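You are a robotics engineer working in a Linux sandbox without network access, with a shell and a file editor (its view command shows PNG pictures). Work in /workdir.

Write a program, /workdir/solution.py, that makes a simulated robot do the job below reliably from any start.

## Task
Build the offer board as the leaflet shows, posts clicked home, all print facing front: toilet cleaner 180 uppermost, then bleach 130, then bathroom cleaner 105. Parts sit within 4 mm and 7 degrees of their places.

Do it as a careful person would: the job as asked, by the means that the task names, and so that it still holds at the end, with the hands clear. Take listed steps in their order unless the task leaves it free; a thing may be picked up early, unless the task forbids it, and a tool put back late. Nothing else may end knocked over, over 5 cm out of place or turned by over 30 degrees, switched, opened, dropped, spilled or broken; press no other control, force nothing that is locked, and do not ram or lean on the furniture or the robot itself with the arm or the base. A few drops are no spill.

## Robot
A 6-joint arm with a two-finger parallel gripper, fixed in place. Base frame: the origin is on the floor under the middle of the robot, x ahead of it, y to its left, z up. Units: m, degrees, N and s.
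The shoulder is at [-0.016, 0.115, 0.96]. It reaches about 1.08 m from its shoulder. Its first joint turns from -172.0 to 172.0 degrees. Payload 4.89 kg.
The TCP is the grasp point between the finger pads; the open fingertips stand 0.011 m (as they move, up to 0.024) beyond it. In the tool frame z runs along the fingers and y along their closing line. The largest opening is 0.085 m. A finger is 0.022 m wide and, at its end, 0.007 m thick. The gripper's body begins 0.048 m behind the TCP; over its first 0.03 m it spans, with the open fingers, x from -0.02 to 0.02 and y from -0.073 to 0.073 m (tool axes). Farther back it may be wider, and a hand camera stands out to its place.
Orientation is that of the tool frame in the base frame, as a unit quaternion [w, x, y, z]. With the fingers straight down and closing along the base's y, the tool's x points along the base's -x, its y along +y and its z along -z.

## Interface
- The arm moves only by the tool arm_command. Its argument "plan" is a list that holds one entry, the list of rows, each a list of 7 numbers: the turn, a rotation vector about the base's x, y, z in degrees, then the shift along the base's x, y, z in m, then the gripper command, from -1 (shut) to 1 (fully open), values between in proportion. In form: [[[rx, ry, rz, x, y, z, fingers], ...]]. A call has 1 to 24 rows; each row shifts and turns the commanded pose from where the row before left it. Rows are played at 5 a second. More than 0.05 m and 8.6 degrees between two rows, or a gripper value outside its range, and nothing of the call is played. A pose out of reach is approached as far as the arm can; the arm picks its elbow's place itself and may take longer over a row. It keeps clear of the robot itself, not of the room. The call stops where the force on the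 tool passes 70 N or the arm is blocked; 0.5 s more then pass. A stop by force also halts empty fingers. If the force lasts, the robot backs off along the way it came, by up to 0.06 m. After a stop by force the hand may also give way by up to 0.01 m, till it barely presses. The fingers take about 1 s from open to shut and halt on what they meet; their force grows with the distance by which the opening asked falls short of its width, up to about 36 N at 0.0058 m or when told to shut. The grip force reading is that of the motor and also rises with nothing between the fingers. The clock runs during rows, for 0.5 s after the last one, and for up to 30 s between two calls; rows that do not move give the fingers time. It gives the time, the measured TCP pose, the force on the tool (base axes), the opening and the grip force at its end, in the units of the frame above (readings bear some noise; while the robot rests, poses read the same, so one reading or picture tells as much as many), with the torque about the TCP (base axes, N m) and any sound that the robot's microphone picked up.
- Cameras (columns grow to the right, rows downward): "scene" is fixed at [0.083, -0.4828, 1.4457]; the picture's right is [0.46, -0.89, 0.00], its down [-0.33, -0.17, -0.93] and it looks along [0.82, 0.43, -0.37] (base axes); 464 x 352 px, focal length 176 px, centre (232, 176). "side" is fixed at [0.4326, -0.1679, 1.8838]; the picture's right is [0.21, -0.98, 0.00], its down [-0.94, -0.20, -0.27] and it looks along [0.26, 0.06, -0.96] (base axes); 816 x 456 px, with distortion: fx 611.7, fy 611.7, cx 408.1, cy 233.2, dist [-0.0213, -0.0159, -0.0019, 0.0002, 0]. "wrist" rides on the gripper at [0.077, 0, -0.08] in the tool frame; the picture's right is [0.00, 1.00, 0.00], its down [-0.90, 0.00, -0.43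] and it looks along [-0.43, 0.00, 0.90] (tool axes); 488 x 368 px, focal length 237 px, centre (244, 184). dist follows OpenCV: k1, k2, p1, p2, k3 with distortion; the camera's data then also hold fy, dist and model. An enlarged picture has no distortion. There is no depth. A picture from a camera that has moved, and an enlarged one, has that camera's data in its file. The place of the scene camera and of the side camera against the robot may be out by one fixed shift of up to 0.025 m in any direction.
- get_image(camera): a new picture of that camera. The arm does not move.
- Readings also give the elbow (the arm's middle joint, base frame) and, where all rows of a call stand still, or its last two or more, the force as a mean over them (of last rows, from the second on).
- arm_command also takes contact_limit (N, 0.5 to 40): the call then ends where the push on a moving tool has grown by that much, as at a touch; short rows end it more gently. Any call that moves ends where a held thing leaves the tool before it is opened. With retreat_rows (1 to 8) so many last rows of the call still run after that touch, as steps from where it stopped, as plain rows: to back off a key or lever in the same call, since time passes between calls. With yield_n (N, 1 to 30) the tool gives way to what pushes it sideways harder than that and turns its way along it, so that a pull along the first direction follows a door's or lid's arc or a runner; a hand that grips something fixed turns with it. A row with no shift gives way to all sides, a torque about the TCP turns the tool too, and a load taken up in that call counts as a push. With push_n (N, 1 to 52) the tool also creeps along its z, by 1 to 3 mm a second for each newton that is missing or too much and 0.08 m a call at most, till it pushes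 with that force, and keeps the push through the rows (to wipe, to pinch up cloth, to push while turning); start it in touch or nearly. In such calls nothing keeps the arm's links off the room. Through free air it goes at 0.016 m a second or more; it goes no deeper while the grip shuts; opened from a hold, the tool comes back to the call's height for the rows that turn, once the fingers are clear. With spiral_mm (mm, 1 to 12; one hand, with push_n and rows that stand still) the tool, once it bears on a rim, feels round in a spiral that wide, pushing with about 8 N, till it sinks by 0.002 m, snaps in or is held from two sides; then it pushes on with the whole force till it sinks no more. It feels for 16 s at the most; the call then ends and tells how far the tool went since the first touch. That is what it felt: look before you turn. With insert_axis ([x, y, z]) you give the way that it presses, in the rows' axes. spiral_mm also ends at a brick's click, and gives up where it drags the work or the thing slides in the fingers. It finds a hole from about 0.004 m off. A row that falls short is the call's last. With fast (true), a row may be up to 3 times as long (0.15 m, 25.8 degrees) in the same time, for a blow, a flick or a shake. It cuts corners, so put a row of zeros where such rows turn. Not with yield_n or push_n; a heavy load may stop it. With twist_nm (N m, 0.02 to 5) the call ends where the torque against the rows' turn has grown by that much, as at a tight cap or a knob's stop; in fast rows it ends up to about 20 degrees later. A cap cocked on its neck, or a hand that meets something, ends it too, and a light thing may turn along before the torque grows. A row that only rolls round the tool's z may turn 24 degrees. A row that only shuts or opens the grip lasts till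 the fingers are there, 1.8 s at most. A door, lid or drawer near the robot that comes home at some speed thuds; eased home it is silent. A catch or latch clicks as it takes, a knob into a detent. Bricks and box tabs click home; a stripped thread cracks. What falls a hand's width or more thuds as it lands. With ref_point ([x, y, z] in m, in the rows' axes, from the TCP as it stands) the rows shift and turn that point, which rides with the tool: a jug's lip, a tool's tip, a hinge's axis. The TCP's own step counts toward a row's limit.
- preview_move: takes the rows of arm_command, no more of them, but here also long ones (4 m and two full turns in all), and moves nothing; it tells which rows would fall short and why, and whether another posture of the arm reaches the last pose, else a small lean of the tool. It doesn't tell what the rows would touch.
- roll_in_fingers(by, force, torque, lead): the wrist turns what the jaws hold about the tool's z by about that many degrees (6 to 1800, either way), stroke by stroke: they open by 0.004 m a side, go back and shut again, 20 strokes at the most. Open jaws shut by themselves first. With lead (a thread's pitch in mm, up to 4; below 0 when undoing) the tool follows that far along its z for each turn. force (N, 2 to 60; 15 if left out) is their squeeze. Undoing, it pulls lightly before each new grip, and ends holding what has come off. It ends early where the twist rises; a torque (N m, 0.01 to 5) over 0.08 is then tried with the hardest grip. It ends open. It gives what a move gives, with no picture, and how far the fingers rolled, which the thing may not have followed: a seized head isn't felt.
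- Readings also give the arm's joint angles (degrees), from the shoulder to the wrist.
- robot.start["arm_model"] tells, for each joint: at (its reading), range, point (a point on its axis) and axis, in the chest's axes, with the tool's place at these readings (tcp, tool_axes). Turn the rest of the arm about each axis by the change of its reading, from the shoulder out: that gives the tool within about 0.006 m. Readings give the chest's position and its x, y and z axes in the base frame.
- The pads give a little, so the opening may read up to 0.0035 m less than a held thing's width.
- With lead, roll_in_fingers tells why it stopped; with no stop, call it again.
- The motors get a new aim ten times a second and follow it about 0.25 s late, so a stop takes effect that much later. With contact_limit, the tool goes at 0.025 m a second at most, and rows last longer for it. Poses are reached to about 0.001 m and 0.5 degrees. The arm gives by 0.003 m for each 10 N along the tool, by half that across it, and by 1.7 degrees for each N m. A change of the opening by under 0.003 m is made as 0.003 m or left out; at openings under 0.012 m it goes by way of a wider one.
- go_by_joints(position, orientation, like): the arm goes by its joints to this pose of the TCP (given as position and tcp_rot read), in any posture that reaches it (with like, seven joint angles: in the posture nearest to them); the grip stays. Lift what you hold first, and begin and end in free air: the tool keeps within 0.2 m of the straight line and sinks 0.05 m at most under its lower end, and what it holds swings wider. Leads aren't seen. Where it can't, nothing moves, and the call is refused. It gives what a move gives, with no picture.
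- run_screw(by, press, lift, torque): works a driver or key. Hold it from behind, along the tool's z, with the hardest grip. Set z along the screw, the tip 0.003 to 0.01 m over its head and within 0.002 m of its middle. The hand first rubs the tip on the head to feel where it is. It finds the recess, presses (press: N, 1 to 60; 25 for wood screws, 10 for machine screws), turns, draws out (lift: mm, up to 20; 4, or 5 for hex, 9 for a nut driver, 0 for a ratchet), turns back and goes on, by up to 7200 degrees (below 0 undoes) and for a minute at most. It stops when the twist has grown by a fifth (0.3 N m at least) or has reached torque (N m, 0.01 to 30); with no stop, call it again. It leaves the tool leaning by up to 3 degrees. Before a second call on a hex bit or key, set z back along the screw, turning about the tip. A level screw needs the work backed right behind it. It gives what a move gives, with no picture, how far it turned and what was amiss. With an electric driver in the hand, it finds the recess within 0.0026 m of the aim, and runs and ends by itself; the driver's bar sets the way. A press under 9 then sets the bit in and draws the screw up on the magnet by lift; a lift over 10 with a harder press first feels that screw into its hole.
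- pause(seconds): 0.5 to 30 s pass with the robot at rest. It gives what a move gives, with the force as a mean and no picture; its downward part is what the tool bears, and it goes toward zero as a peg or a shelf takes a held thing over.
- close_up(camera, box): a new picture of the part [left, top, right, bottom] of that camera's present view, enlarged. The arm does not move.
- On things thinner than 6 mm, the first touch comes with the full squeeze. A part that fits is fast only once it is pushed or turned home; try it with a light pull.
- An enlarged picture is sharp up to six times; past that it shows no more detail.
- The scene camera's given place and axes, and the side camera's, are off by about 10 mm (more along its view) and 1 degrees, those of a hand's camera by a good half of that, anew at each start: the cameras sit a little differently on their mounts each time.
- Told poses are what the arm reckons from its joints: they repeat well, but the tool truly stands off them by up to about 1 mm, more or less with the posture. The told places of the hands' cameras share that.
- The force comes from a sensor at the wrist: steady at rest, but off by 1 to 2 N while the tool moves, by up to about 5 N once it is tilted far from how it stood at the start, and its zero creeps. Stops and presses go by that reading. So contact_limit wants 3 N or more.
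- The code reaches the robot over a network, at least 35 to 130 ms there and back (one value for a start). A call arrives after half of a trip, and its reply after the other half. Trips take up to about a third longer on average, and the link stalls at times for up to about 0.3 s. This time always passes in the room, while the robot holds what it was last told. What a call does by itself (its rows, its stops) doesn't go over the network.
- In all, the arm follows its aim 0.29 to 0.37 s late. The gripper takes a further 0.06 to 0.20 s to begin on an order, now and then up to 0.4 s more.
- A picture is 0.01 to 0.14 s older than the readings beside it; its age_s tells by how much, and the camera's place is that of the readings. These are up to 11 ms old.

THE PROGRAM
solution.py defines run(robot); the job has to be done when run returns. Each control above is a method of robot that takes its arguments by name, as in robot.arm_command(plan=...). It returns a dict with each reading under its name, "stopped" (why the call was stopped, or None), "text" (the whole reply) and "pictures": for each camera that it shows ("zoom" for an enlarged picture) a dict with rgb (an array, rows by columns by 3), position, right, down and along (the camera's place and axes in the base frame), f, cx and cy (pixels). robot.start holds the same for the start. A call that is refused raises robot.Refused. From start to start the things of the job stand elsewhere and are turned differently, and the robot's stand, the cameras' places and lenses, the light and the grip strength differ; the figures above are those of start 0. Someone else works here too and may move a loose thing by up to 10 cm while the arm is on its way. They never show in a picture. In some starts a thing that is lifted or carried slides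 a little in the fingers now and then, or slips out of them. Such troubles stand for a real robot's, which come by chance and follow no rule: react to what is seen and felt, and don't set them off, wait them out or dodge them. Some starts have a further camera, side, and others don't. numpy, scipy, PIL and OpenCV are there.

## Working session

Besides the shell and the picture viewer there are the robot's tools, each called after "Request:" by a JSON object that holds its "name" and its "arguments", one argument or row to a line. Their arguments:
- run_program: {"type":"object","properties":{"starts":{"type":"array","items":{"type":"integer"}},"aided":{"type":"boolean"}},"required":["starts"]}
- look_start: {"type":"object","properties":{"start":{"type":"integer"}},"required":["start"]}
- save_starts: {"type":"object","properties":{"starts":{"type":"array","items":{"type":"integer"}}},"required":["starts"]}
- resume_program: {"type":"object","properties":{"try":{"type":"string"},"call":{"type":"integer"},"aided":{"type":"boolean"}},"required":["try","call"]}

Start 0 reads:
t: 0.0
position: [0.392, 0.3805, 1.0608]
tcp_rot: [0.0, 0.0, 1.0, 0.0]
force: [0.0, 0.0, 0.0]
wrist_torque: [0.0, 0.0, 0.0]
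grip_width: 0.0852
gripper_force: 0.1
joint angles: [33.5, 0.5, 0.0, 101.6, 102.1, 90.0, 33.5]
elbow: [0.0592, 0.0079, 1.3851]
chest position: [0.0, -0.0, 0.96]
chest axes: [[1.0, 0.0, 0.0], [0.0, 1.0, 0.0], [0.0, 0.0, 1.0]]
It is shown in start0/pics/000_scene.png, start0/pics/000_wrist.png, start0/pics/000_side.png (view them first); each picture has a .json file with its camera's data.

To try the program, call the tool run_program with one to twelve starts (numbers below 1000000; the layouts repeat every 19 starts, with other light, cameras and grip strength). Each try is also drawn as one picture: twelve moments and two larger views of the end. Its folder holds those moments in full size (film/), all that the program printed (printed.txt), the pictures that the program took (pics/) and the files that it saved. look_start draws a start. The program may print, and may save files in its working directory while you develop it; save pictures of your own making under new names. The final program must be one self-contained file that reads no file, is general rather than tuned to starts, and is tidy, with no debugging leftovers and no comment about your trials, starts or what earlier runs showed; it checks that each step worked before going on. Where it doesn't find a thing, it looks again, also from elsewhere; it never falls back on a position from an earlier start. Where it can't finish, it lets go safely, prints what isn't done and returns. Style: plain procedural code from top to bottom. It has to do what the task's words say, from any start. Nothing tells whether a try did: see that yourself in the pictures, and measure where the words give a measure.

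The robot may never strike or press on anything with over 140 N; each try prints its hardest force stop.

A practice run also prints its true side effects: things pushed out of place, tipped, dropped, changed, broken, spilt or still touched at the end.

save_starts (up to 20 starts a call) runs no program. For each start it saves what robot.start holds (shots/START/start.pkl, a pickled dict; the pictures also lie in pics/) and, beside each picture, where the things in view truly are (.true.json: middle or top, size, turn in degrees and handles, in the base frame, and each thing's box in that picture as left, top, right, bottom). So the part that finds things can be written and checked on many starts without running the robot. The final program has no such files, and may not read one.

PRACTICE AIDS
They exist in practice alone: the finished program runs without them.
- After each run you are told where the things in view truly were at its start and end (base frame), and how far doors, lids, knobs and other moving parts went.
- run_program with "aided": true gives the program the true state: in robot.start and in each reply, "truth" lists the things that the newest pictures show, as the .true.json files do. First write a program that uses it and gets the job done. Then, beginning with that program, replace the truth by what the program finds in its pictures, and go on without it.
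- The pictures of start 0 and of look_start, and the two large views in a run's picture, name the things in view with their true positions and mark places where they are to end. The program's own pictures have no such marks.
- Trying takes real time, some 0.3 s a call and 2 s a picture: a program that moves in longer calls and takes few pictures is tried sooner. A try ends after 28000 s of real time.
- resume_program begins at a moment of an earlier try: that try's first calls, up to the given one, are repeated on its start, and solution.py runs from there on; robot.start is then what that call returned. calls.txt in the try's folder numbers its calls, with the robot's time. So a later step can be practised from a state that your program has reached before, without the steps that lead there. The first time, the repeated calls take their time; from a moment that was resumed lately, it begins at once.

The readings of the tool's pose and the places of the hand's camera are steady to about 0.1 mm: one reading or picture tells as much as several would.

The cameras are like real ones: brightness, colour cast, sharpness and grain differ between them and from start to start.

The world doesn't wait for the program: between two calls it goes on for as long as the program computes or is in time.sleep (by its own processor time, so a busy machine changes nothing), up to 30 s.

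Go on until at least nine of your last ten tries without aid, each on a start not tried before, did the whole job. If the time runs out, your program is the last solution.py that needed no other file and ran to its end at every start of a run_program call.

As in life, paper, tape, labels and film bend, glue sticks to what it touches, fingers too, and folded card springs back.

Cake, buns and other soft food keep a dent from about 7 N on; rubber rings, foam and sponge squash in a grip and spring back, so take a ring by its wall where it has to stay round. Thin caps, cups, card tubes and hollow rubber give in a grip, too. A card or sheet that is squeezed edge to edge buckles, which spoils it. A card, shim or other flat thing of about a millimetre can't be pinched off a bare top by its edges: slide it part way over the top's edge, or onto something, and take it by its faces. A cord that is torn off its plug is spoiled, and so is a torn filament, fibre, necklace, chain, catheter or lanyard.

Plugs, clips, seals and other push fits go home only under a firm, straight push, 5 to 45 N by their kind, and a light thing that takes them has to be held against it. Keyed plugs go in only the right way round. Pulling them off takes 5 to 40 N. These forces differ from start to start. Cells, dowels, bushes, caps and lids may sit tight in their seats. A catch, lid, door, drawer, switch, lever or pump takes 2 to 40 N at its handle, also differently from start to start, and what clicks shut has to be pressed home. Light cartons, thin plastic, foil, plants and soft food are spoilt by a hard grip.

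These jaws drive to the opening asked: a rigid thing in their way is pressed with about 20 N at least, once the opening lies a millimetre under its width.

```bash
cd /workdir; ls -laR . | head -50; cat start0/pics/*.json; nproc; free -g; python3 -c "import cv2, scipy, numpy; print(cv2.__version__, scipy.__version__, numpy.__version__)"; pip list 2>/dev/null
```

```text
.:
total 16
drwxr-xr-x  4 agent agent 4096 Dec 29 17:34 .
drwxr-xr-x 22 root  root  4096 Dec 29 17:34 ..
drwxr-xr-x  2 agent agent 4096 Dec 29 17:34 pics
drwxr-xr-x  3 agent agent 4096 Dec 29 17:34 start0

./pics:
total 8
drwxr-xr-x 2 agent agent 4096 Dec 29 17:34 .
drwxr-xr-x 4 agent agent 4096 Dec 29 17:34 ..

./start0:
total 12
drwxr-xr-x 3 agent agent 4096 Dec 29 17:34 .
drwxr-xr-x 4 agent agent 4096 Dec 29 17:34 ..
drwxr-xr-x 2 agent agent 4096 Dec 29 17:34 pics

./start0/pics:
total 1000
drwxr-xr-x 2 agent agent   4096 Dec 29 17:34 .
drwxr-xr-x 3 agent agent   4096 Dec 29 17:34 ..
-rw-r--r-- 1 agent agent    197 Jan  1  1970 000_scene.json
-rw-r--r-- 1 agent agent 233833 Jan  1  1970 000_scene.png
-rw-r--r-- 1 agent agent    274 Jan  1  1970 000_side.json
-rw-r--r-- 1 agent agent 508371 Jan  1  1970 000_side.png
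-rw-r--r-- 1 agent agent    196 Jan  1  1970 000_wrist.json
-rw-r--r-- 1 agent agent 252498 Jan  1  1970 000_wrist.png
{"position": [0.083, -0.4828, 1.4457], "right": [0.4617, -0.887, 0.0], "down": [-0.3272, -0.1703, -0.9295], "along": [0.8245, 0.4292, -0.3689], "f": 176.5, "cx": 232.0, "cy": 176.0, "age_s": 0.097}{"position": [0.4326, -0.1679, 1.8838], "right": [0.2107, -0.9776, 0.0], "down": [-0.9423, -0.2031, -0.266], "along": [0.26, 0.056, -0.964], "f": 611.7, "cx": 408.1, "cy": 233.2, "fy": 611.7, "dist": [-0.0213, -0.0159, -0.0019, 0.0002, 0], "model": "radial", "age_s": 0.056}{"position": [0.3144, 0.3804, 1.1396], "right": [-0.0008, 1.0, -0.0006], "down": [0.9028, 0.001, 0.4299], "along": [0.4299, -0.0002, -0.9028], "f": 237.4, "cx": 244.0, "cy": 184.0, "age_s": 0.026}2
               total        used        free      shared  buff/cache   available
Mem:               3           0           3           0           0           3
Swap:              0           0           0
4.12.0 1.16.1 2.3.5
```

View /workdir/start0/pics/000_scene.png

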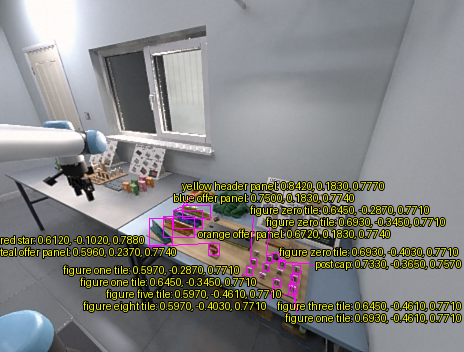

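View /workdir/start0/pics/000_wrist.png

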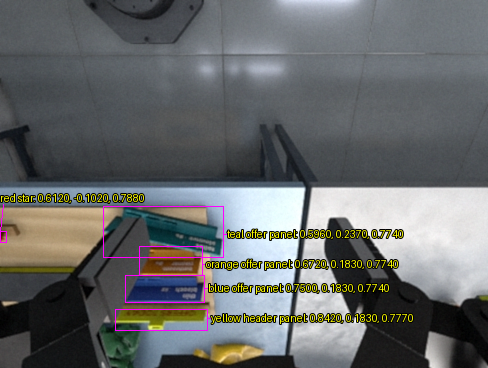

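View /workdir/start0/pics/000_side.png

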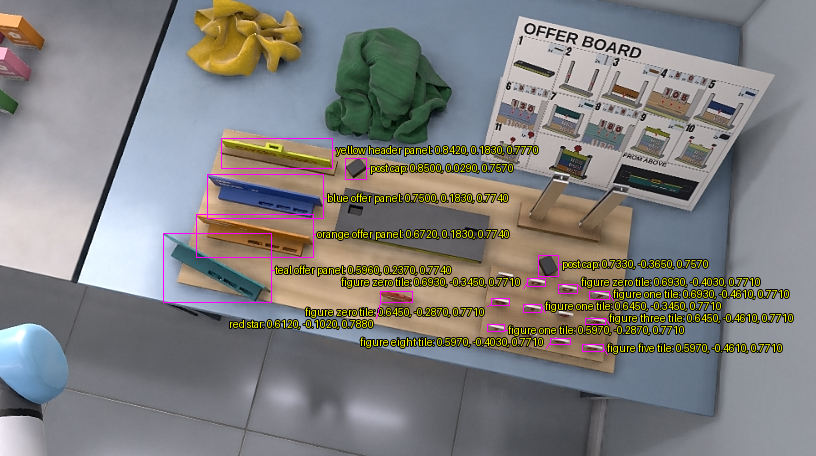

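Request:
{"name": "save_starts", "arguments": {
  "starts": [0,1,2,3,4,5,6,7,8,9,10,11,12,13,14,15,16,17,18]
}}

```text
shots/0: start.pkl, pics/000_scene.true.json, pics/000_wrist.true.json, pics/000_side.true.json
shots/1: start.pkl, pics/000_scene.true.json, pics/000_wrist.true.json, pics/000_side.true.json
shots/2: start.pkl, pics/000_scene.true.json, pics/000_wrist.true.json, pics/000_side.true.json
shots/3: start.pkl, pics/000_scene.true.json, pics/000_wrist.true.json, pics/000_side.true.json
shots/4: start.pkl, pics/000_scene.true.json, pics/000_wrist.true.json, pics/000_side.true.json
shots/5: start.pkl, pics/000_scene.true.json, pics/000_wrist.true.json, pics/000_side.true.json
shots/6: start.pkl, pics/000_scene.true.json, pics/000_wrist.true.json, pics/000_side.true.json
shots/7: start.pkl, pics/000_scene.true.json, pics/000_wrist.true.json, pics/000_side.true.json
shots/8: start.pkl, pics/000_scene.true.json, pics/000_wrist.true.json, pics/000_side.true.json
shots/9: start.pkl, pics/000_scene.true.json, pics/000_wrist.true.json, pics/000_side.true.json
shots/10: start.pkl, pics/000_scene.true.json, pics/000_wrist.true.json, pics/000_side.true.json
shots/11: start.pkl, pics/000_scene.true.json, pics/000_wrist.true.json, pics/000_side.true.json
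shots/12: start.pkl, pics/000_scene.true.json, pics/000_wrist.true.json, pics/000_side.true.json
shots/13: start.pkl, pics/000_scene.true.json, pics/000_wrist.true.json, pics/000_side.true.json
shots/14: start.pkl, pics/000_scene.true.json, pics/000_wrist.true.json, pics/000_side.true.json
shots/15: start.pkl, pics/000_scene.true.json, pics/000_wrist.true.json, pics/000_side.true.json
shots/16: start.pkl, pics/000_scene.true.json, pics/000_wrist.true.json, pics/000_side.true.json
shots/17: start.pkl, pics/000_scene.true.json, pics/000_wrist.true.json, pics/000_side.true.json
shots/18: start.pkl, pics/000_scene.true.json, pics/000_wrist.true.json, pics/000_side.true.json
```

Request:
{"name": "look_start", "arguments": {
  "start": 1
}}

```text
t: 0.0
position: [0.5977, 0.2083, 1.0845]
tcp_rot: [0.0, 0.0, 1.0, 0.0]
force: [0.0, 0.0, 0.0]
wrist_torque: [0.0, 0.0, 0.0]
grip_width: 0.0851
gripper_force: 0.0
joint angles: [7.7, 9.8, 0.0, 87.9, 97.6, 90.0, 7.7]
elbow: [0.1311, 0.0169, 1.3788]
chest position: [-0.0001, -0.0001, 0.9601]
chest axes: [[1.0, 0.0, 0.0], [0.0, 1.0, 0.0], [0.0, 0.0, 1.0]]
pictures: runs/002_start1/pics/000_scene.png, runs/002_start1/pics/000_wrist.png, runs/002_start1/pics/000_side.png
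```

```bash
cd /workdir; cat shots/0/pics/000_side.true.json; echo; python3 -c "
import pickle
d=pickle.load(open('shots/0/start.pkl','rb'))
for k,v in d.items():
    if k=='pictures':
        for c,p in v.items(): print(c,{a:(b if a!='rgb' else b.shape) for a,b in p.items()})
    else: print(k,v)
"
```

```text
{"time_s": 0.0, "things": [{"name": "orange offer panel", "centre": [0.672, 0.183, 0.774], "size": [0.215, 0.03, 0.05], "yaw": -90.0, "tilt": 0, "foot_top_z": [0.749, 0.799], "box": [196, 214, 313, 257]}, {"name": "figure one tile", "centre": [0.645, -0.345, 0.771], "size": [0.026, 0.005, 0.04], "yaw": -90.0, "tilt": 0, "foot_top_z": [0.751, 0.791], "box": [523, 304, 541, 312]}, {"name": "figure zero tile", "centre": [0.693, -0.403, 0.771], "size": [0.026, 0.005, 0.04], "yaw": -90.0, "tilt": 0, "foot_top_z": [0.751, 0.791], "box": [558, 284, 577, 293]}, {"name": "figure five tile", "centre": [0.597, -0.461, 0.771], "size": [0.026, 0.005, 0.04], "yaw": -90.0, "tilt": 0, "foot_top_z": [0.751, 0.791], "box": [582, 344, 603, 351]}, {"name": "blue offer panel", "centre": [0.75, 0.183, 0.774], "size": [0.215, 0.03, 0.05], "yaw": -90.0, "tilt": 0, "foot_top_z": [0.749, 0.799], "box": [207, 174, 323, 218]}, {"name": "figure one tile", "centre": [0.597, -0.287, 0.771], "size": [0.026, 0.005, 0.04], "yaw": -90.0, "tilt": 0, "foot_top_z": [0.751, 0.791], "box": [487, 324, 504, 331]}, {"name": "figure three tile", "centre": [0.645, -0.461, 0.771], "size": [0.026, 0.005, 0.04], "yaw": -90.0, "tilt": 0, "foot_top_z": [0.751, 0.791], "box": [585, 318, 605, 324]}, {"name": "figure zero tile", "centre": [0.693, -0.345, 0.771], "size": [0.026, 0.005, 0.04], "yaw": -90.0, "tilt": 0, "foot_top_z": [0.751, 0.791], "box": [527, 278, 545, 286]}, {"name": "teal offer panel", "centre":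 [0.596, 0.237, 0.774], "size": [0.215, 0.03, 0.05], "yaw": -106.0, "tilt": 0, "foot_top_z": [0.749, 0.799], "box": [163, 233, 271, 302]}, {"name": "figure one tile", "centre": [0.693, -0.461, 0.771], "size": [0.026, 0.005, 0.04], "yaw": -90.0, "tilt": 0, "foot_top_z": [0.751, 0.791], "box": [589, 291, 609, 299]}, {"name": "figure eight tile", "centre": [0.597, -0.403, 0.771], "size": [0.026, 0.005, 0.04], "yaw": -90.0, "tilt": 0, "foot_top_z": [0.751, 0.791], "box": [550, 338, 570, 344]}, {"name": "figure zero tile", "centre": [0.645, -0.287, 0.771], "size": [0.026, 0.005, 0.04], "yaw": -90.0, "tilt": 0, "foot_top_z": [0.751, 0.791], "box": [491, 298, 509, 305]}, {"name": "yellow header panel", "centre": [0.842, 0.183, 0.777], "size": [0.215, 0.014, 0.053], "yaw": -90.0, "tilt": 0, "foot_top_z": [0.751, 0.804], "box": [221, 138, 332, 168]}, {"name": "post cap", "centre": [0.85, 0.029, 0.757], "size": [0.032, 0.024, 0.016], "yaw": -41.0, "tilt": 0, "foot_top_z": [0.749, 0.765], "box": [345, 158, 366, 179]}, {"name": "post cap", "centre": [0.733, -0.365, 0.757], "size": [0.032, 0.024, 0.016], "yaw": -144.0, "tilt": 0, "foot_top_z": [0.749, 0.765], "box": [538, 255, 558, 276]}, {"name": "red star", "centre": [0.612, -0.102, 0.788], "size": [0.06, 0.004, 0.074], "yaw": -90.0, "tilt": 0, "foot_top_z": [0.751, 0.825], "box": [380, 291, 412, 302]}]}
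stopped None
text t: 0.0
position: [0.392, 0.3805, 1.0608]
tcp_rot: [0.0, 0.0, 1.0, 0.0]
force: [0.0, 0.0, 0.0]
wrist_torque: [0.0, 0.0, 0.0]
grip_width: 0.0852
gripper_force: 0.1
joint angles: [33.5, 0.5, 0.0, 101.6, 102.1, 90.0, 33.5]
elbow: [0.0592, 0.0079, 1.3851]
chest position: [0.0, -0.0, 0.96]
chest axes: [[1.0, 0.0, 0.0], [0.0, 1.0, 0.0], [0.0, 0.0, 1.0]]
t 0.0
position [0.392, 0.3805, 1.0608]
tcp_rot [0.0, 0.0, 1.0, 0.0]
force [0.0, 0.0, 0.0]
wrist_torque [0.0, 0.0, 0.0]
grip_width 0.0852
gripper_force 0.1
joint angles [33.5, 0.5, 0.0, 101.6, 102.1, 90.0, 33.5]
elbow [0.0592, 0.0079, 1.3851]
chest position [0.0, -0.0, 0.96]
chest axes [[1.0, 0.0, 0.0], [0.0, 1.0, 0.0], [0.0, 0.0, 1.0]]
scene {'position': array([ 0.083 , -0.4828,  1.4457]), 'right': array([ 0.4617, -0.887 ,  0.    ]), 'down': array([-0.3272, -0.1703, -0.9295]), 'along': array([ 0.8245,  0.4292, -0.3689]), 'f': 176.5, 'cx': 232.0, 'cy': 176.0, 'age_s': 0.097, 'rgb': (352, 464, 3)}
wrist {'position': array([0.3144, 0.3804, 1.1396]), 'right': array([-8.e-04,  1.e+00, -6.e-04]), 'down': array([0.9028, 0.001 , 0.4299]), 'along': array([ 4.299e-01, -2.000e-04, -9.028e-01]), 'f': 237.4, 'cx': 244.0, 'cy': 184.0, 'age_s': 0.026, 'rgb': (368, 488, 3)}
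side {'position': array([ 0.4326, -0.1679,  1.8838]), 'right': array([ 0.2107, -0.9776,  0.    ]), 'down': array([-0.9423, -0.2031, -0.266 ]), 'along': array([ 0.26 ,  0.056, -0.964]), 'f': 611.7, 'cx': 408.1, 'cy': 233.2, 'fy': 611.7, 'dist': array([-0.0213, -0.0159, -0.0019,  0.0002,  0.    ]), 'model': 'radial', 'age_s': 0.056, 'rgb': (456, 816, 3)}
arm_model {'at': [33.5, 0.49, 0.0, 101.6, 102.09, 90.02, 33.52], 'range': [[-170.0, 170.0], [-95.0, 112.0], [0.0, 0.0], [2.0, 164.0], [-66.0, 273.0], [-170.0, 170.0], [-175.0, 175.0]], 'point': [[0.06, 0.0, 0.0], [-0.0162, 0.1151, 0.0], [-0.0162, 0.1151, 0.0], [0.0592, 0.0079, 0.425], [0.3788, 0.2194, 0.3429], [0.3087, 0.3253, 0.3429], [0.3921, 0.3805, 0.2429]], 'axis': [[0.0, 0.0, 1.0], [-0.5519, 0.8339, 0.0], [0.0, 0.0, 0.0], [-0.5519, 0.8339, 0.0], [0.5519, -0.8339, 0.0], [-0.8339, -0.5519, 0.0], [0.0001, -0.0003, -1.0]], 'slides': [False, False, False, False, False, False, False], 'tcp': [0.3921, 0.3804, 0.1008], 'tool_axes': [[-1.0, 0.0004, -0.0001], [0.0004, 1.0, -0.0003], [0.0001, -0.0003, -1.0]]}
```

View /workdir/shots/0/pics/000_side.png

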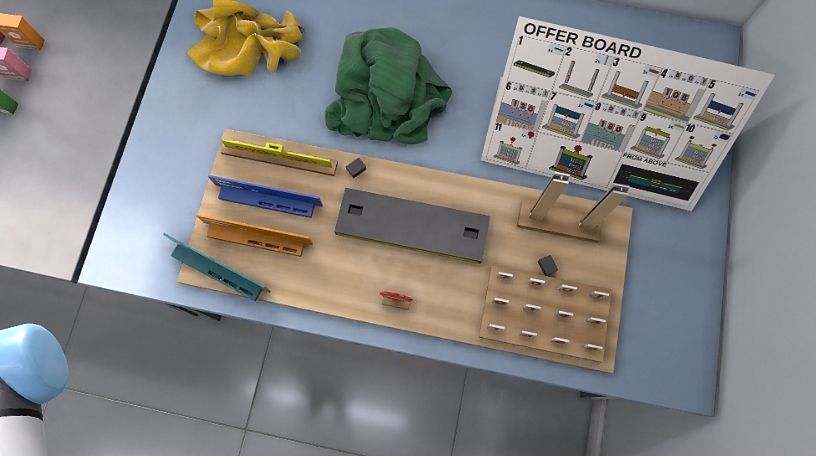

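View /workdir/runs/002_start1/pics/000_side.png

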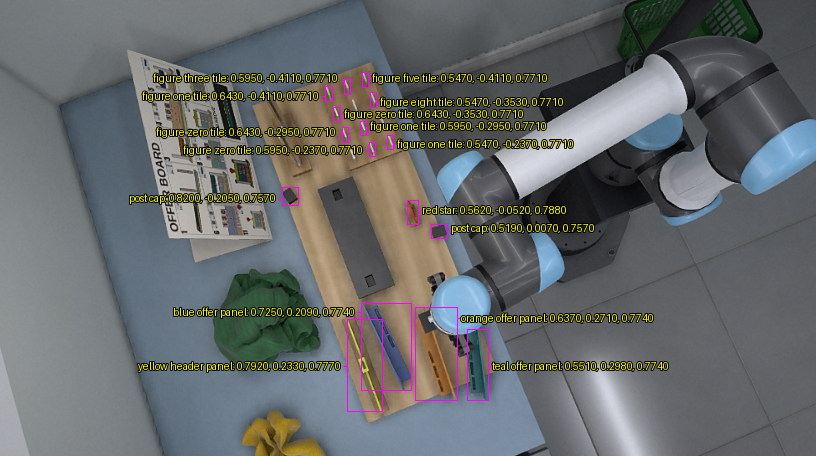

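```bash
cd /workdir; cat > /tmp/a.py <<'E'
import json,glob,pickle
for s in range(19):
    th={}
    for f in glob.glob(f'shots/{s}/pics/*.true.json'):
        for t in json.load(open(f))['things']:
            th[(t['name'],tuple(t['centre']))]=t
    d=pickle.load(open(f'shots/{s}/start.pkl','rb'))
    print('START',s,d['position'],d['chest position'],list(d['pictures']), d['pictures']['wrist']['f'], d['pictures']['wrist']['rgb'].shape, d['pictures']['wrist'].get('dist'))
    for k in sorted(th):
        t=th[k]
        print('   ',t['name'],t['centre'],t['yaw'],t['tilt'],t['size'] if s==0 else '')
E
python3 /tmp/a.py | head -150
```

```text
START 0 [0.392, 0.3805, 1.0608] [0.0, -0.0, 0.96] ['scene', 'wrist', 'side'] 237.4 (368, 488, 3) None
    blue offer panel [0.75, 0.183, 0.774] -90.0 0 [0.215, 0.03, 0.05]
    figure eight tile [0.597, -0.403, 0.771] -90.0 0 [0.026, 0.005, 0.04]
    figure five tile [0.597, -0.461, 0.771] -90.0 0 [0.026, 0.005, 0.04]
    figure one tile [0.597, -0.287, 0.771] -90.0 0 [0.026, 0.005, 0.04]
    figure one tile [0.645, -0.345, 0.771] -90.0 0 [0.026, 0.005, 0.04]
    figure one tile [0.693, -0.461, 0.771] -90.0 0 [0.026, 0.005, 0.04]
    figure three tile [0.645, -0.461, 0.771] -90.0 0 [0.026, 0.005, 0.04]
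    figure zero tile [0.645, -0.287, 0.771] -90.0 0 [0.026, 0.005, 0.04]
    figure zero tile [0.693, -0.403, 0.771] -90.0 0 [0.026, 0.005, 0.04]
    figure zero tile [0.693, -0.345, 0.771] -90.0 0 [0.026, 0.005, 0.04]
    orange offer panel [0.672, 0.183, 0.774] -90.0 0 [0.215, 0.03, 0.05]
    post cap [0.733, -0.365, 0.757] -144.0 0 [0.032, 0.024, 0.016]
    post cap [0.85, 0.029, 0.757] -41.0 0 [0.032, 0.024, 0.016]
    red star [0.612, -0.102, 0.788] -90.0 0 [0.06, 0.004, 0.074]
    teal offer panel [0.596, 0.237, 0.774] -106.0 0 [0.215, 0.03, 0.05]
    yellow header panel [0.842, 0.183, 0.777] -90.0 0 [0.215, 0.014, 0.053]
START 1 [0.5977, 0.2083, 1.0845] [-0.0001, -0.0001, 0.9601] ['scene', 'wrist', 'side'] 237.4 (368, 488, 3) None
    blue offer panel [0.725, 0.209, 0.774] -85.0 0 
    figure eight tile [0.547, -0.353, 0.771] -90.0 0 
    figure five tile [0.547, -0.411, 0.771] -90.0 0 
    figure one tile [0.547, -0.237, 0.771] -90.0 0 
    figure one tile [0.595, -0.295, 0.771] -90.0 0 
    figure one tile [0.643, -0.411, 0.771] -90.0 0 
    figure three tile [0.595, -0.411, 0.771] -90.0 0 
    figure zero tile [0.595, -0.237, 0.771] -90.0 0 
    figure zero tile [0.643, -0.353, 0.771] -90.0 0 
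    figure zero tile [0.643, -0.295, 0.771] -90.0 0 
    orange offer panel [0.637, 0.271, 0.774] 87.0 0 
    post cap [0.519, 0.007, 0.757] 175.0 0 
    post cap [0.82, -0.205, 0.757] 104.0 0 
    red star [0.562, -0.052, 0.788] -90.0 0 
    teal offer panel [0.551, 0.298, 0.774] 75.0 0 
    yellow header panel [0.792, 0.233, 0.777] -90.0 0 
START 2 [0.4462, 0.3701, 1.0554] [-0.0001, -0.0, 0.96] ['scene', 'wrist', 'side'] 237.4 (368, 488, 3) None
    blue offer panel [0.688, 0.212, 0.774] 94.0 0 
    figure eight tile [0.547, -0.403, 0.771] -90.0 0 
    figure five tile [0.547, -0.461, 0.771] -90.0 0 
    figure one tile [0.547, -0.287, 0.771] -90.0 0 
    figure one tile [0.595, -0.345, 0.771] -90.0 0 
    figure one tile [0.643, -0.461, 0.771] -90.0 0 
    figure three tile [0.595, -0.461, 0.771] -90.0 0 
    figure zero tile [0.595, -0.287, 0.771] -90.0 0 
    figure zero tile [0.643, -0.403, 0.771] -90.0 0 
    figure zero tile [0.643, -0.345, 0.771] -90.0 0 
    orange offer panel [0.622, 0.183, 0.774] -90.0 0 
    post cap [0.794, 0.029, 0.757] 55.0 0 
    post cap [0.8, -0.218, 0.757] -138.0 0 
    red star [0.562, -0.102, 0.788] -90.0 0 
    teal offer panel [0.544, 0.183, 0.774] -90.0 0 
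    yellow header panel [0.792, 0.183, 0.777] -90.0 0 
START 3 [0.4769, -0.0963, 1.0237] [0.0, -0.0001, 0.96] ['scene', 'wrist', 'side'] 237.4 (368, 488, 3) None
    blue offer panel [0.611, 0.312, 0.774] -84.0 0 
    figure eight tile [0.447, -0.303, 0.771] -90.0 0 
    figure five tile [0.447, -0.361, 0.771] -90.0 0 
    figure one tile [0.447, -0.187, 0.771] -90.0 0 
    figure one tile [0.495, -0.245, 0.771] -90.0 0 
    figure one tile [0.543, -0.361, 0.771] -90.0 0 
    figure three tile [0.495, -0.361, 0.771] -90.0 0 
    figure zero tile [0.495, -0.187, 0.771] -90.0 0 
    figure zero tile [0.543, -0.303, 0.771] -90.0 0 
    figure zero tile [0.543, -0.245, 0.771] -90.0 0 
    orange offer panel [0.528, 0.329, 0.774] 77.0 0 
    post cap [0.403, 0.042, 0.754] 141.0 20 
    post cap [0.691, -0.113, 0.757] 53.0 0 
    red star [0.462, -0.002, 0.788] -90.0 0 
    teal offer panel [0.444, 0.283, 0.774] -90.0 0 
    yellow header panel [0.692, 0.283, 0.777] -90.0 0 
START 4 [0.5387, 0.0773, 1.0706] [-0.0001, -0.0002, 0.96] ['scene', 'wrist', 'side'] 237.4 (368, 488, 3) None
    blue offer panel [0.797, 0.364, 0.774] 96.0 0 
    figure eight tile [0.647, -0.303, 0.771] -90.0 0 
    figure five tile [0.647, -0.361, 0.771] -90.0 0 
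    figure one tile [0.647, -0.187, 0.771] -90.0 0 
    figure one tile [0.695, -0.245, 0.771] -90.0 0 
    figure one tile [0.743, -0.361, 0.771] -90.0 0 
    figure three tile [0.695, -0.361, 0.771] -90.0 0 
    figure zero tile [0.695, -0.187, 0.771] -90.0 0 
    figure zero tile [0.743, -0.303, 0.771] -90.0 0 
    figure zero tile [0.743, -0.245, 0.771] -90.0 0 
    orange offer panel [0.722, 0.283, 0.774] -90.0 0 
    post cap [0.925, -0.069, 0.757] -124.0 0 
    post cap [0.944, 0.139, 0.753] 83.0 29 
    red star [0.662, -0.002, 0.788] -90.0 0 
    teal offer panel [0.644, 0.283, 0.774] -90.0 0 
    yellow header panel [0.892, 0.283, 0.777] -90.0 0 
START 5 [0.4063, 0.4235, 1.0492] [-0.0, 0.0, 0.9602] ['scene', 'wrist', 'side'] 237.4 (368, 488, 3) None
    blue offer panel [0.75, 0.183, 0.774] -90.0 0 
    figure eight tile [0.597, -0.403, 0.771] -90.0 0 
    figure five tile [0.597, -0.461, 0.771] -90.0 0 
    figure one tile [0.597, -0.287, 0.771] -90.0 0 
    figure one tile [0.645, -0.345, 0.771] -90.0 0 
    figure one tile [0.693, -0.461, 0.771] -90.0 0 
    figure three tile [0.645, -0.461, 0.771] -90.0 0 
    figure zero tile [0.645, -0.287, 0.771] -90.0 0 
    figure zero tile [0.693, -0.403, 0.771] -90.0 0 
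    figure zero tile [0.693, -0.345, 0.771] -90.0 0 
    orange offer panel [0.672, 0.183, 0.774] -90.0 0 
    post cap [0.578, -0.009, 0.757] 58.0 0 
    post cap [0.669, -0.2, 0.757] -115.0 0 
    red star [0.612, -0.102, 0.788] -90.0 0 
    teal offer panel [0.583, 0.146, 0.774] 82.0 0 
    yellow header panel [0.842, 0.183, 0.777] -90.0 0 
START 6 [0.4849, -0.1382, 1.0595] [0.0, 0.0001, 0.96] ['scene', 'wrist', 'side'] 237.4 (368, 488, 3) None
    blue offer panel [0.7, 0.283, 0.774] -90.0 0 
    figure eight tile [0.547, -0.303, 0.771] -90.0 0 
    figure five tile [0.547, -0.361, 0.771] -90.0 0 
    figure one tile [0.547, -0.187, 0.771] -90.0 0 
    figure one tile [0.595, -0.245, 0.771] -90.0 0 
    figure one tile [0.643, -0.361, 0.771] -90.0 0 
    figure three tile [0.595, -0.361, 0.771] -90.0 0 
    figure zero tile [0.595, -0.187, 0.771] -90.0 0 
    figure zero tile [0.643, -0.303, 0.771] -90.0 0 
    figure zero tile [0.643, -0.245, 0.771] -90.0 0 
    orange offer panel [0.622, 0.283, 0.774] -90.0 0 
    post cap [0.601, -0.128, 0.757] 148.0 0 
    post cap [0.792, 0.09, 0.757] 159.0 0 
    red star [0.562, -0.002, 0.788] -90.0 0 
    teal offer panel [0.525, 0.331, 0.774] 85.0 0 
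    yellow header panel [0.792, 0.283, 0.777] -90.0 0 
START 7 [0.4424, -0.1668, 1.0335] [-0.0001, -0.0002, 0.9598] ['scene', 'wrist', 'side'] 237.4 (368, 488, 3) None
    blue offer panel [0.625, 0.35, 0.774] -108.0 0 
    figure eight tile [0.447, -0.253, 0.771] -90.0 0 
    figure five tile [0.447, -0.311, 0.771] -90.0 0 
    figure one tile [0.447, -0.137, 0.771] -90.0 0 
    figure one tile [0.495, -0.195, 0.771] -90.0 0 
    figure one tile [0.543, -0.311, 0.771] -90.0 0 
    figure three tile [0.495, -0.311, 0.771] -90.0 0 
    figure zero tile [0.495, -0.137, 0.771] -90.0 0 
    figure zero tile [0.543, -0.253, 0.771] -90.0 0 
    figure zero tile [0.543, -0.195, 0.771] -90.0 0 
    orange offer panel [0.522, 0.333, 0.774] -90.0 0 
    post cap [0.392, -0.075, 0.752] -87.0 90 
    post cap [0.423, 0.208, 0.757] 117.0 0 
    red star [0.462, 0.048, 0.788] -90.0 0 
    teal offer panel [0.434, 0.368, 0.774] 81.0 0 
    yellow header panel [0.692, 0.333, 0.777] -90.0 0 
START 8 [0.5582, -0.2251, 1.0947] [-0.0001, 0.0, 0.9599] ['scene', 'wrist', 'side'] 237.4 (368, 488, 3) None
    blue offer panel [0.607, 0.156, 0.774] 114.0 0 
    figure eight tile [0.447, -0.403, 0.771] -90.0 0 
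    figure five tile [0.447, -0.461, 0.771] -90.0 0 
    figure one tile [0.447, -0.287, 0.771] -90.0 0 
    figure one tile [0.495, -0.345, 0.771] -90.0 0 
    figure one tile [0.543, -0.461, 0.771] -90.0 0 
    figure three tile [0.495, -0.461, 0.771] -90.0 0 
    figure zero tile [0.495, -0.287, 0.771] -90.0 0 
    figure zero tile [0.543, -0.403, 0.771] -90.0 0 
    figure zero tile [0.543, -0.345, 0.771] -90.0 0 
    orange offer panel [0.501, 0.149, 0.774] 95.0 0 
    post cap [0.423, -0.03, 0.757] 75.0 0 
    post cap [0.505, -0.231, 0.757] -41.0 0 Exception ignored on flushing sys.stdout:
BrokenPipeError: [Errno 32] Broken pipe
```

```bash
cd /workdir; mkdir -p view; cat > /tmp/m.py <<'E'
import cv2,numpy as np
ims=[cv2.resize(cv2.imread(f'shots/{s}/pics/000_side.png'),(612,342)) for s in range(19)]
ims.append(ims[0]*0)
for k in range(2):
    a=ims[k*10:k*10+10]+[ims[-1]]*2
    cv2.imwrite(f'view/side{k}.png',np.vstack([np.hstack(a[i*3:i*3+3]) for i in range(4)]))
E
python3 /tmp/m.py
```

```text
(no output)
```

View /workdir/view/side0.png

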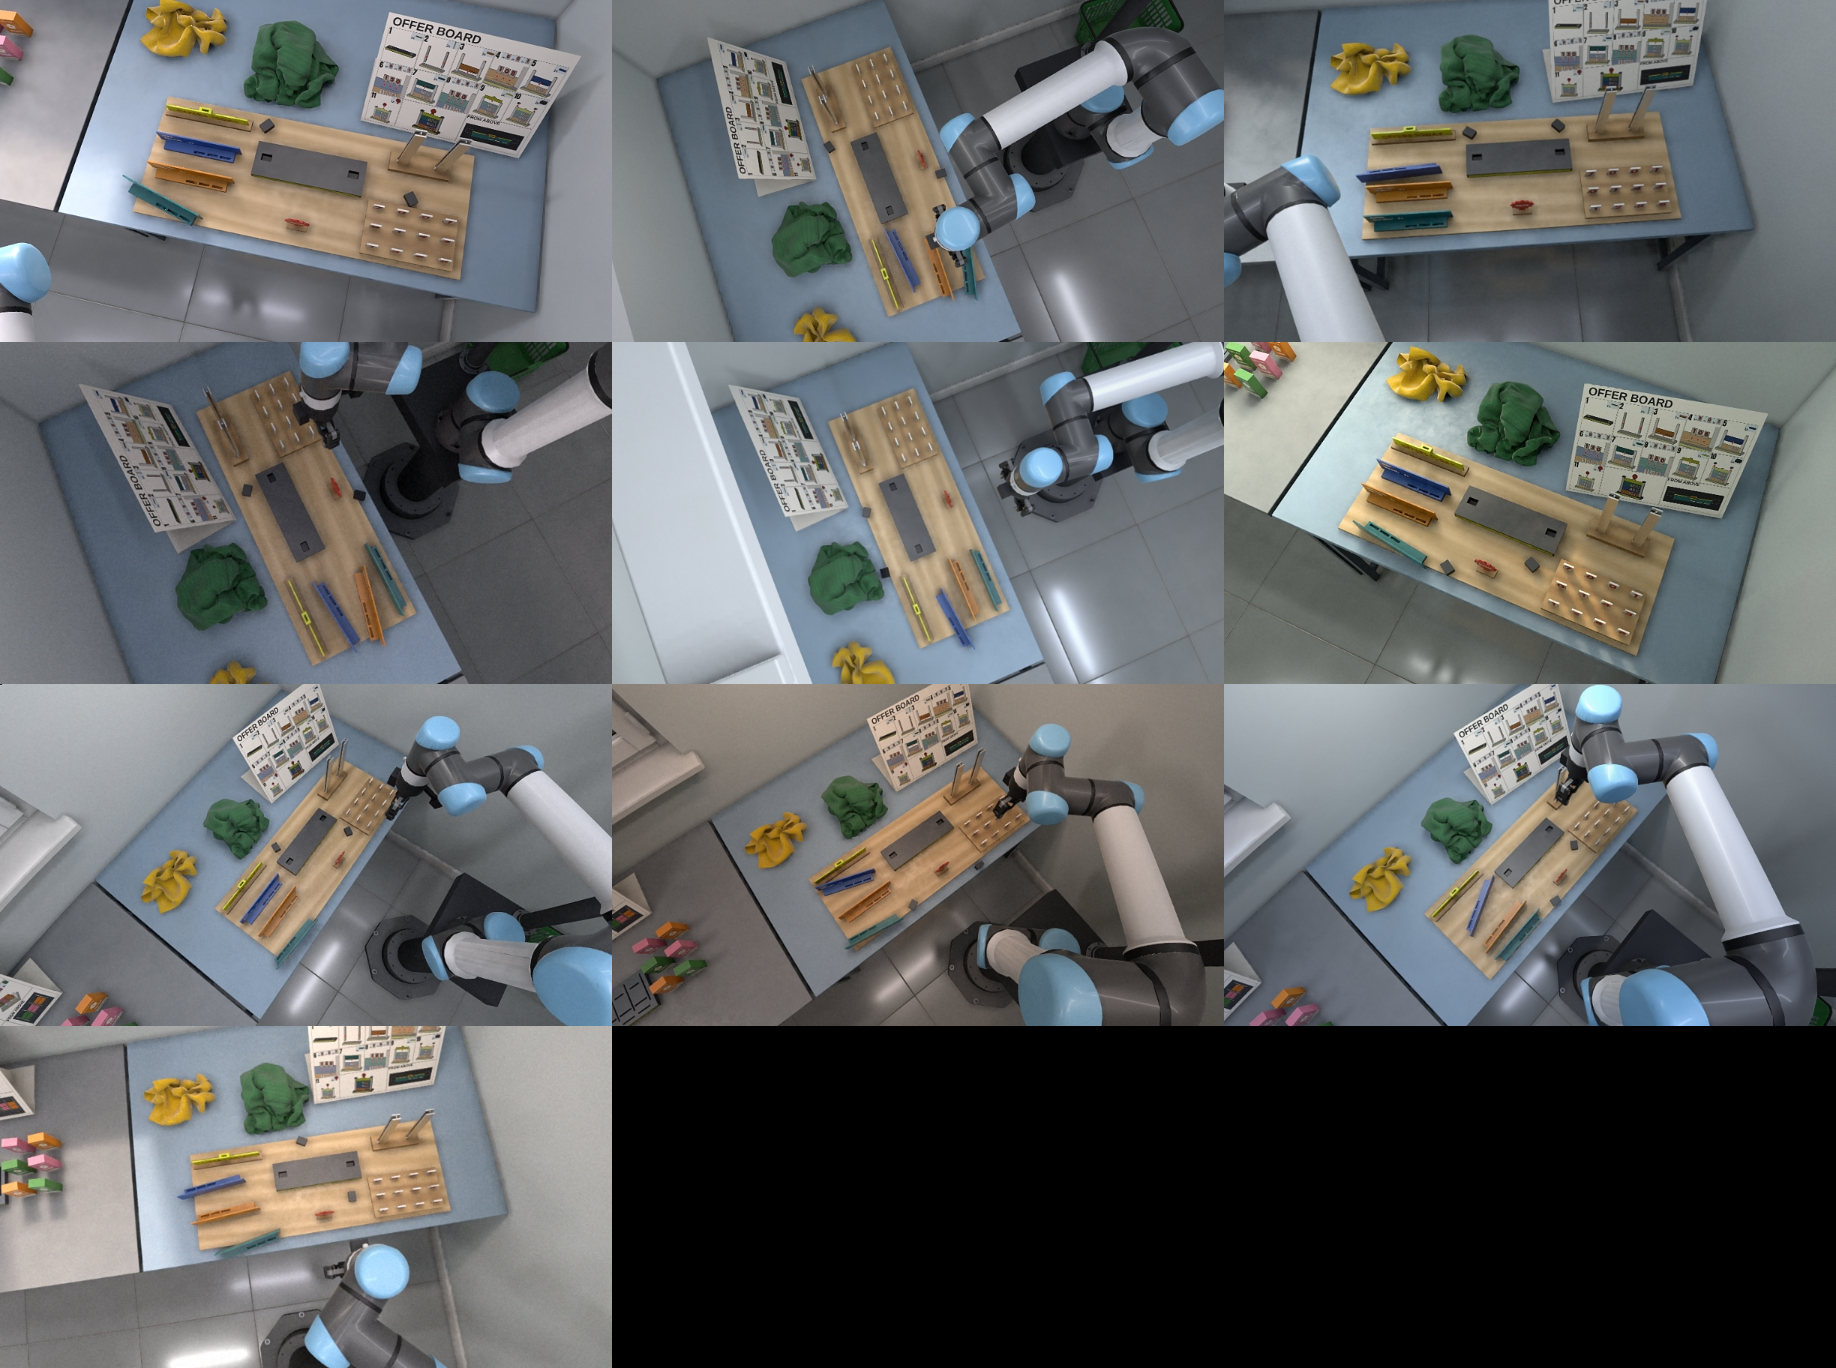

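View /workdir/view/side1.png

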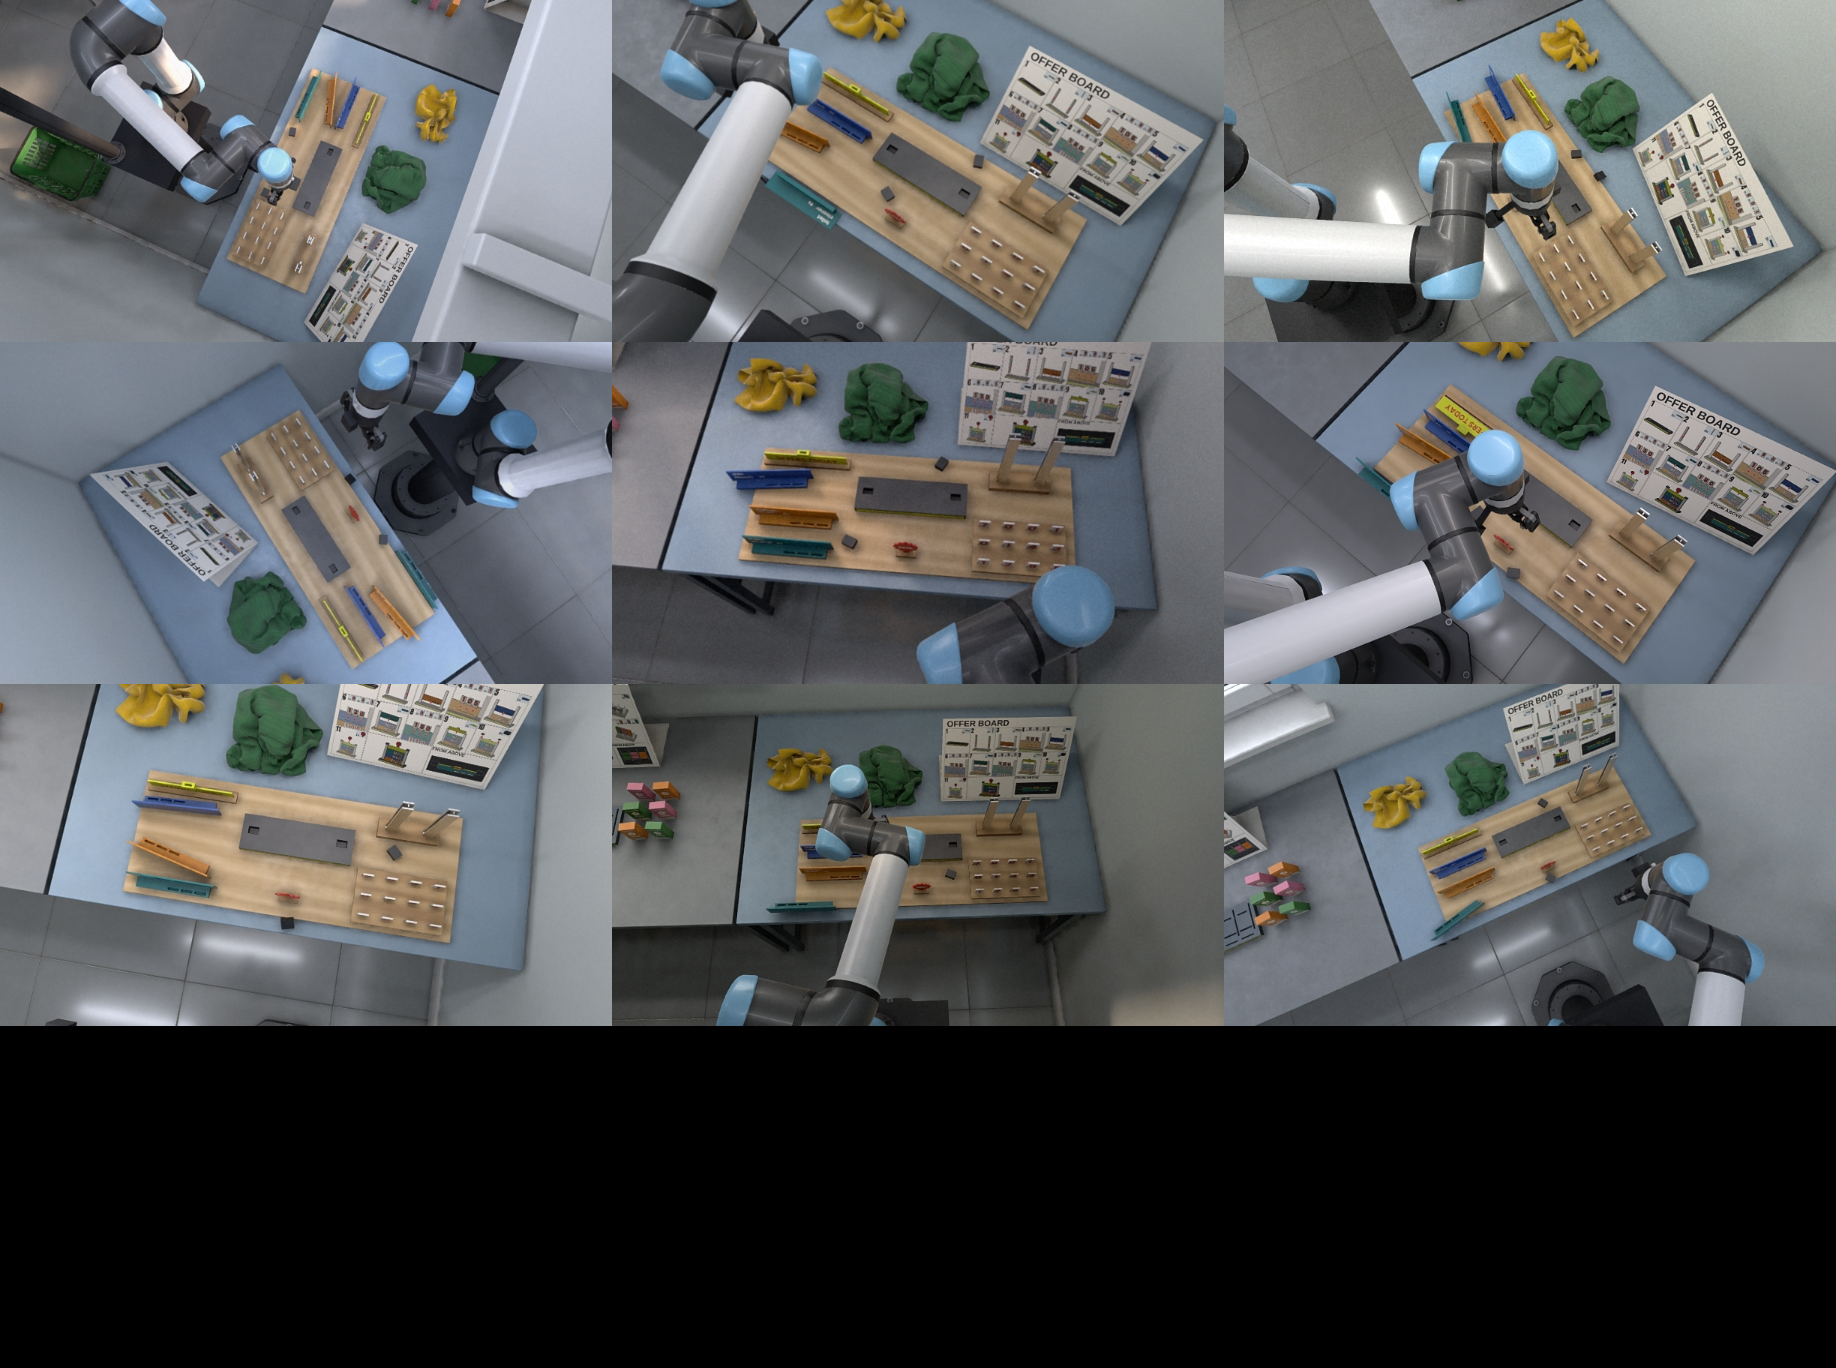

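```bash
cd /workdir; cat > /tmp/a.py <<'E'
import json,glob,pickle
for s in range(19):
    th={}
    for f in glob.glob(f'shots/{s}/pics/*.true.json'):
        for t in json.load(open(f))['things']:
            th[(t['name'],tuple(t['centre']))]=t
    d=pickle.load(open(f'shots/{s}/start.pkl','rb'))
    st=[t for t in th.values() if t['name']=='red star'][0]['centre']
    out=f"S{s} star {st} "
    for k in sorted(th):
        t=th[k]
        if 'tile' in t['name'] or 'star' in t['name'] or 'header' in t['name']: continue
        c=t['centre']
        out+=f"| {t['name'][:4]} {c[0]-st[0]:.3f},{c[1]-st[1]:.3f},{c[2]} y{t['yaw']:.0f} t{t['tilt']} "
    print(out, sorted(set(t['name'] for t in th.values() if 'tile' not in t['name'] and 'panel' not in t['name'] and t['name'] not in('post cap','red star'))))
E
python3 /tmp/a.py
```

```text
S0 star [0.612, -0.102, 0.788] | blue 0.138,0.285,0.774 y-90 t0 | oran 0.060,0.285,0.774 y-90 t0 | post 0.121,-0.263,0.757 y-144 t0 | post 0.238,0.131,0.757 y-41 t0 | teal -0.016,0.339,0.774 y-106 t0  []
S1 star [0.562, -0.052, 0.788] | blue 0.163,0.261,0.774 y-85 t0 | oran 0.075,0.323,0.774 y87 t0 | post -0.043,0.059,0.757 y175 t0 | post 0.258,-0.153,0.757 y104 t0 | teal -0.011,0.350,0.774 y75 t0  []
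S2 star [0.562, -0.102, 0.788] | blue 0.126,0.314,0.774 y94 t0 | oran 0.060,0.285,0.774 y-90 t0 | post 0.232,0.131,0.757 y55 t0 | post 0.238,-0.116,0.757 y-138 t0 | teal -0.018,0.285,0.774 y-90 t0  []
S3 star [0.462, -0.002, 0.788] | blue 0.149,0.314,0.774 y-84 t0 | oran 0.066,0.331,0.774 y77 t0 | post -0.059,0.044,0.754 y141 t20 | post 0.229,-0.111,0.757 y53 t0 | teal -0.018,0.285,0.774 y-90 t0  []
S4 star [0.662, -0.002, 0.788] | blue 0.135,0.366,0.774 y96 t0 | oran 0.060,0.285,0.774 y-90 t0 | post 0.263,-0.067,0.757 y-124 t0 | post 0.282,0.141,0.753 y83 t29 | teal -0.018,0.285,0.774 y-90 t0  []
S5 star [0.612, -0.102, 0.788] | blue 0.138,0.285,0.774 y-90 t0 | oran 0.060,0.285,0.774 y-90 t0 | post -0.034,0.093,0.757 y58 t0 | post 0.057,-0.098,0.757 y-115 t0 | teal -0.029,0.248,0.774 y82 t0  []
S6 star [0.562, -0.002, 0.788] | blue 0.138,0.285,0.774 y-90 t0 | oran 0.060,0.285,0.774 y-90 t0 | post 0.039,-0.126,0.757 y148 t0 | post 0.230,0.092,0.757 y159 t0 | teal -0.037,0.333,0.774 y85 t0  []
S7 star [0.462, 0.048, 0.788] | blue 0.163,0.302,0.774 y-108 t0 | oran 0.060,0.285,0.774 y-90 t0 | post -0.070,-0.123,0.752 y-87 t90 | post -0.039,0.160,0.757 y117 t0 | teal -0.028,0.320,0.774 y81 t0  []
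S8 star [0.462, -0.102, 0.788] | blue 0.145,0.258,0.774 y114 t0 | oran 0.039,0.251,0.774 y95 t0 | post -0.039,0.072,0.757 y75 t0 | post 0.043,-0.129,0.757 y-41 t0 | teal -0.031,0.242,0.774 y-89 t0  []
S9 star [0.612, -0.152, 0.788] | blue 0.149,0.343,0.774 y97 t0 | oran 0.055,0.307,0.774 y95 t0 | post 0.045,-0.099,0.757 y178 t0 | post 0.255,0.033,0.757 y-119 t0 | teal -0.061,0.247,0.772 y-78 t13  []
S10 star [0.512, 0.048, 0.788] | blue 0.145,0.312,0.774 y91 t0 | oran 0.071,0.302,0.774 y-73 t0 | post -0.016,-0.128,0.757 y88 t0 | post -0.016,0.131,0.757 y-77 t0 | teal -0.018,0.285,0.774 y-90 t0  []
S11 star [0.512, -0.002, 0.788] | blue 0.138,0.285,0.774 y-90 t0 | oran 0.044,0.363,0.774 y-83 t0 | post 0.045,0.054,0.757 y-114 t0 | post 0.250,-0.096,0.757 y-159 t0 | teal -0.086,0.232,0.755 y90 t90  []
S12 star [0.612, -0.052, 0.788] | blue 0.141,0.362,0.774 y-96 t0 | oran 0.060,0.285,0.774 y-90 t0 | post 0.253,0.042,0.757 y-26 t0 | post 0.276,-0.058,0.755 y-180 t29 | teal -0.017,0.335,0.774 y79 t0  []
S13 star [0.512, -0.052, 0.788] | blue 0.138,0.285,0.774 y-90 t0 | oran 0.072,0.334,0.774 y98 t0 | post -0.062,-0.106,0.753 y98 t29 | post -0.040,0.122,0.757 y54 t0 | teal -0.068,0.283,0.765 y-90 t0  []
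S14 star [0.612, -0.052, 0.788] | blue 0.161,0.367,0.774 y-84 t0 | oran 0.060,0.285,0.774 y-90 t0 | post 0.015,0.141,0.757 y-112 t0 | post 0.250,-0.070,0.757 y-28 t0 | teal -0.018,0.285,0.774 y-90 t0  []
S15 star [0.512, -0.102, 0.788] | blue 0.138,0.285,0.774 y-90 t0 | oran 0.072,0.316,0.774 y-85 t0 | post -0.041,-0.063,0.757 y-59 t0 | post 0.025,0.106,0.757 y-14 t0 | teal -0.075,0.339,0.765 y-91 t0  []
S16 star [0.662, 0.048, 0.788] | blue 0.188,0.310,0.774 y93 t0 | oran 0.056,0.299,0.774 y76 t0 | post -0.063,-0.009,0.753 y105 t29 | post 0.151,-0.245,0.757 y-136 t0 | teal -0.018,0.285,0.774 y-90 t0  []
S17 star [0.512, -0.152, 0.788] | blue 0.138,0.285,0.774 y-90 t0 | oran 0.060,0.285,0.774 y-90 t0 | post -0.034,0.152,0.757 y109 t0 | post 0.050,-0.099,0.757 y-114 t0 | teal -0.044,0.380,0.774 y90 t0  []
S18 star [0.662, -0.102, 0.788] | blue 0.138,0.285,0.774 y-90 t0 | oran 0.060,0.285,0.774 y-90 t0 | post -0.041,0.007,0.757 y39 t0 | post 0.233,-0.089,0.757 y-149 t0 | teal -0.035,0.367,0.774 y102 t0  []
```

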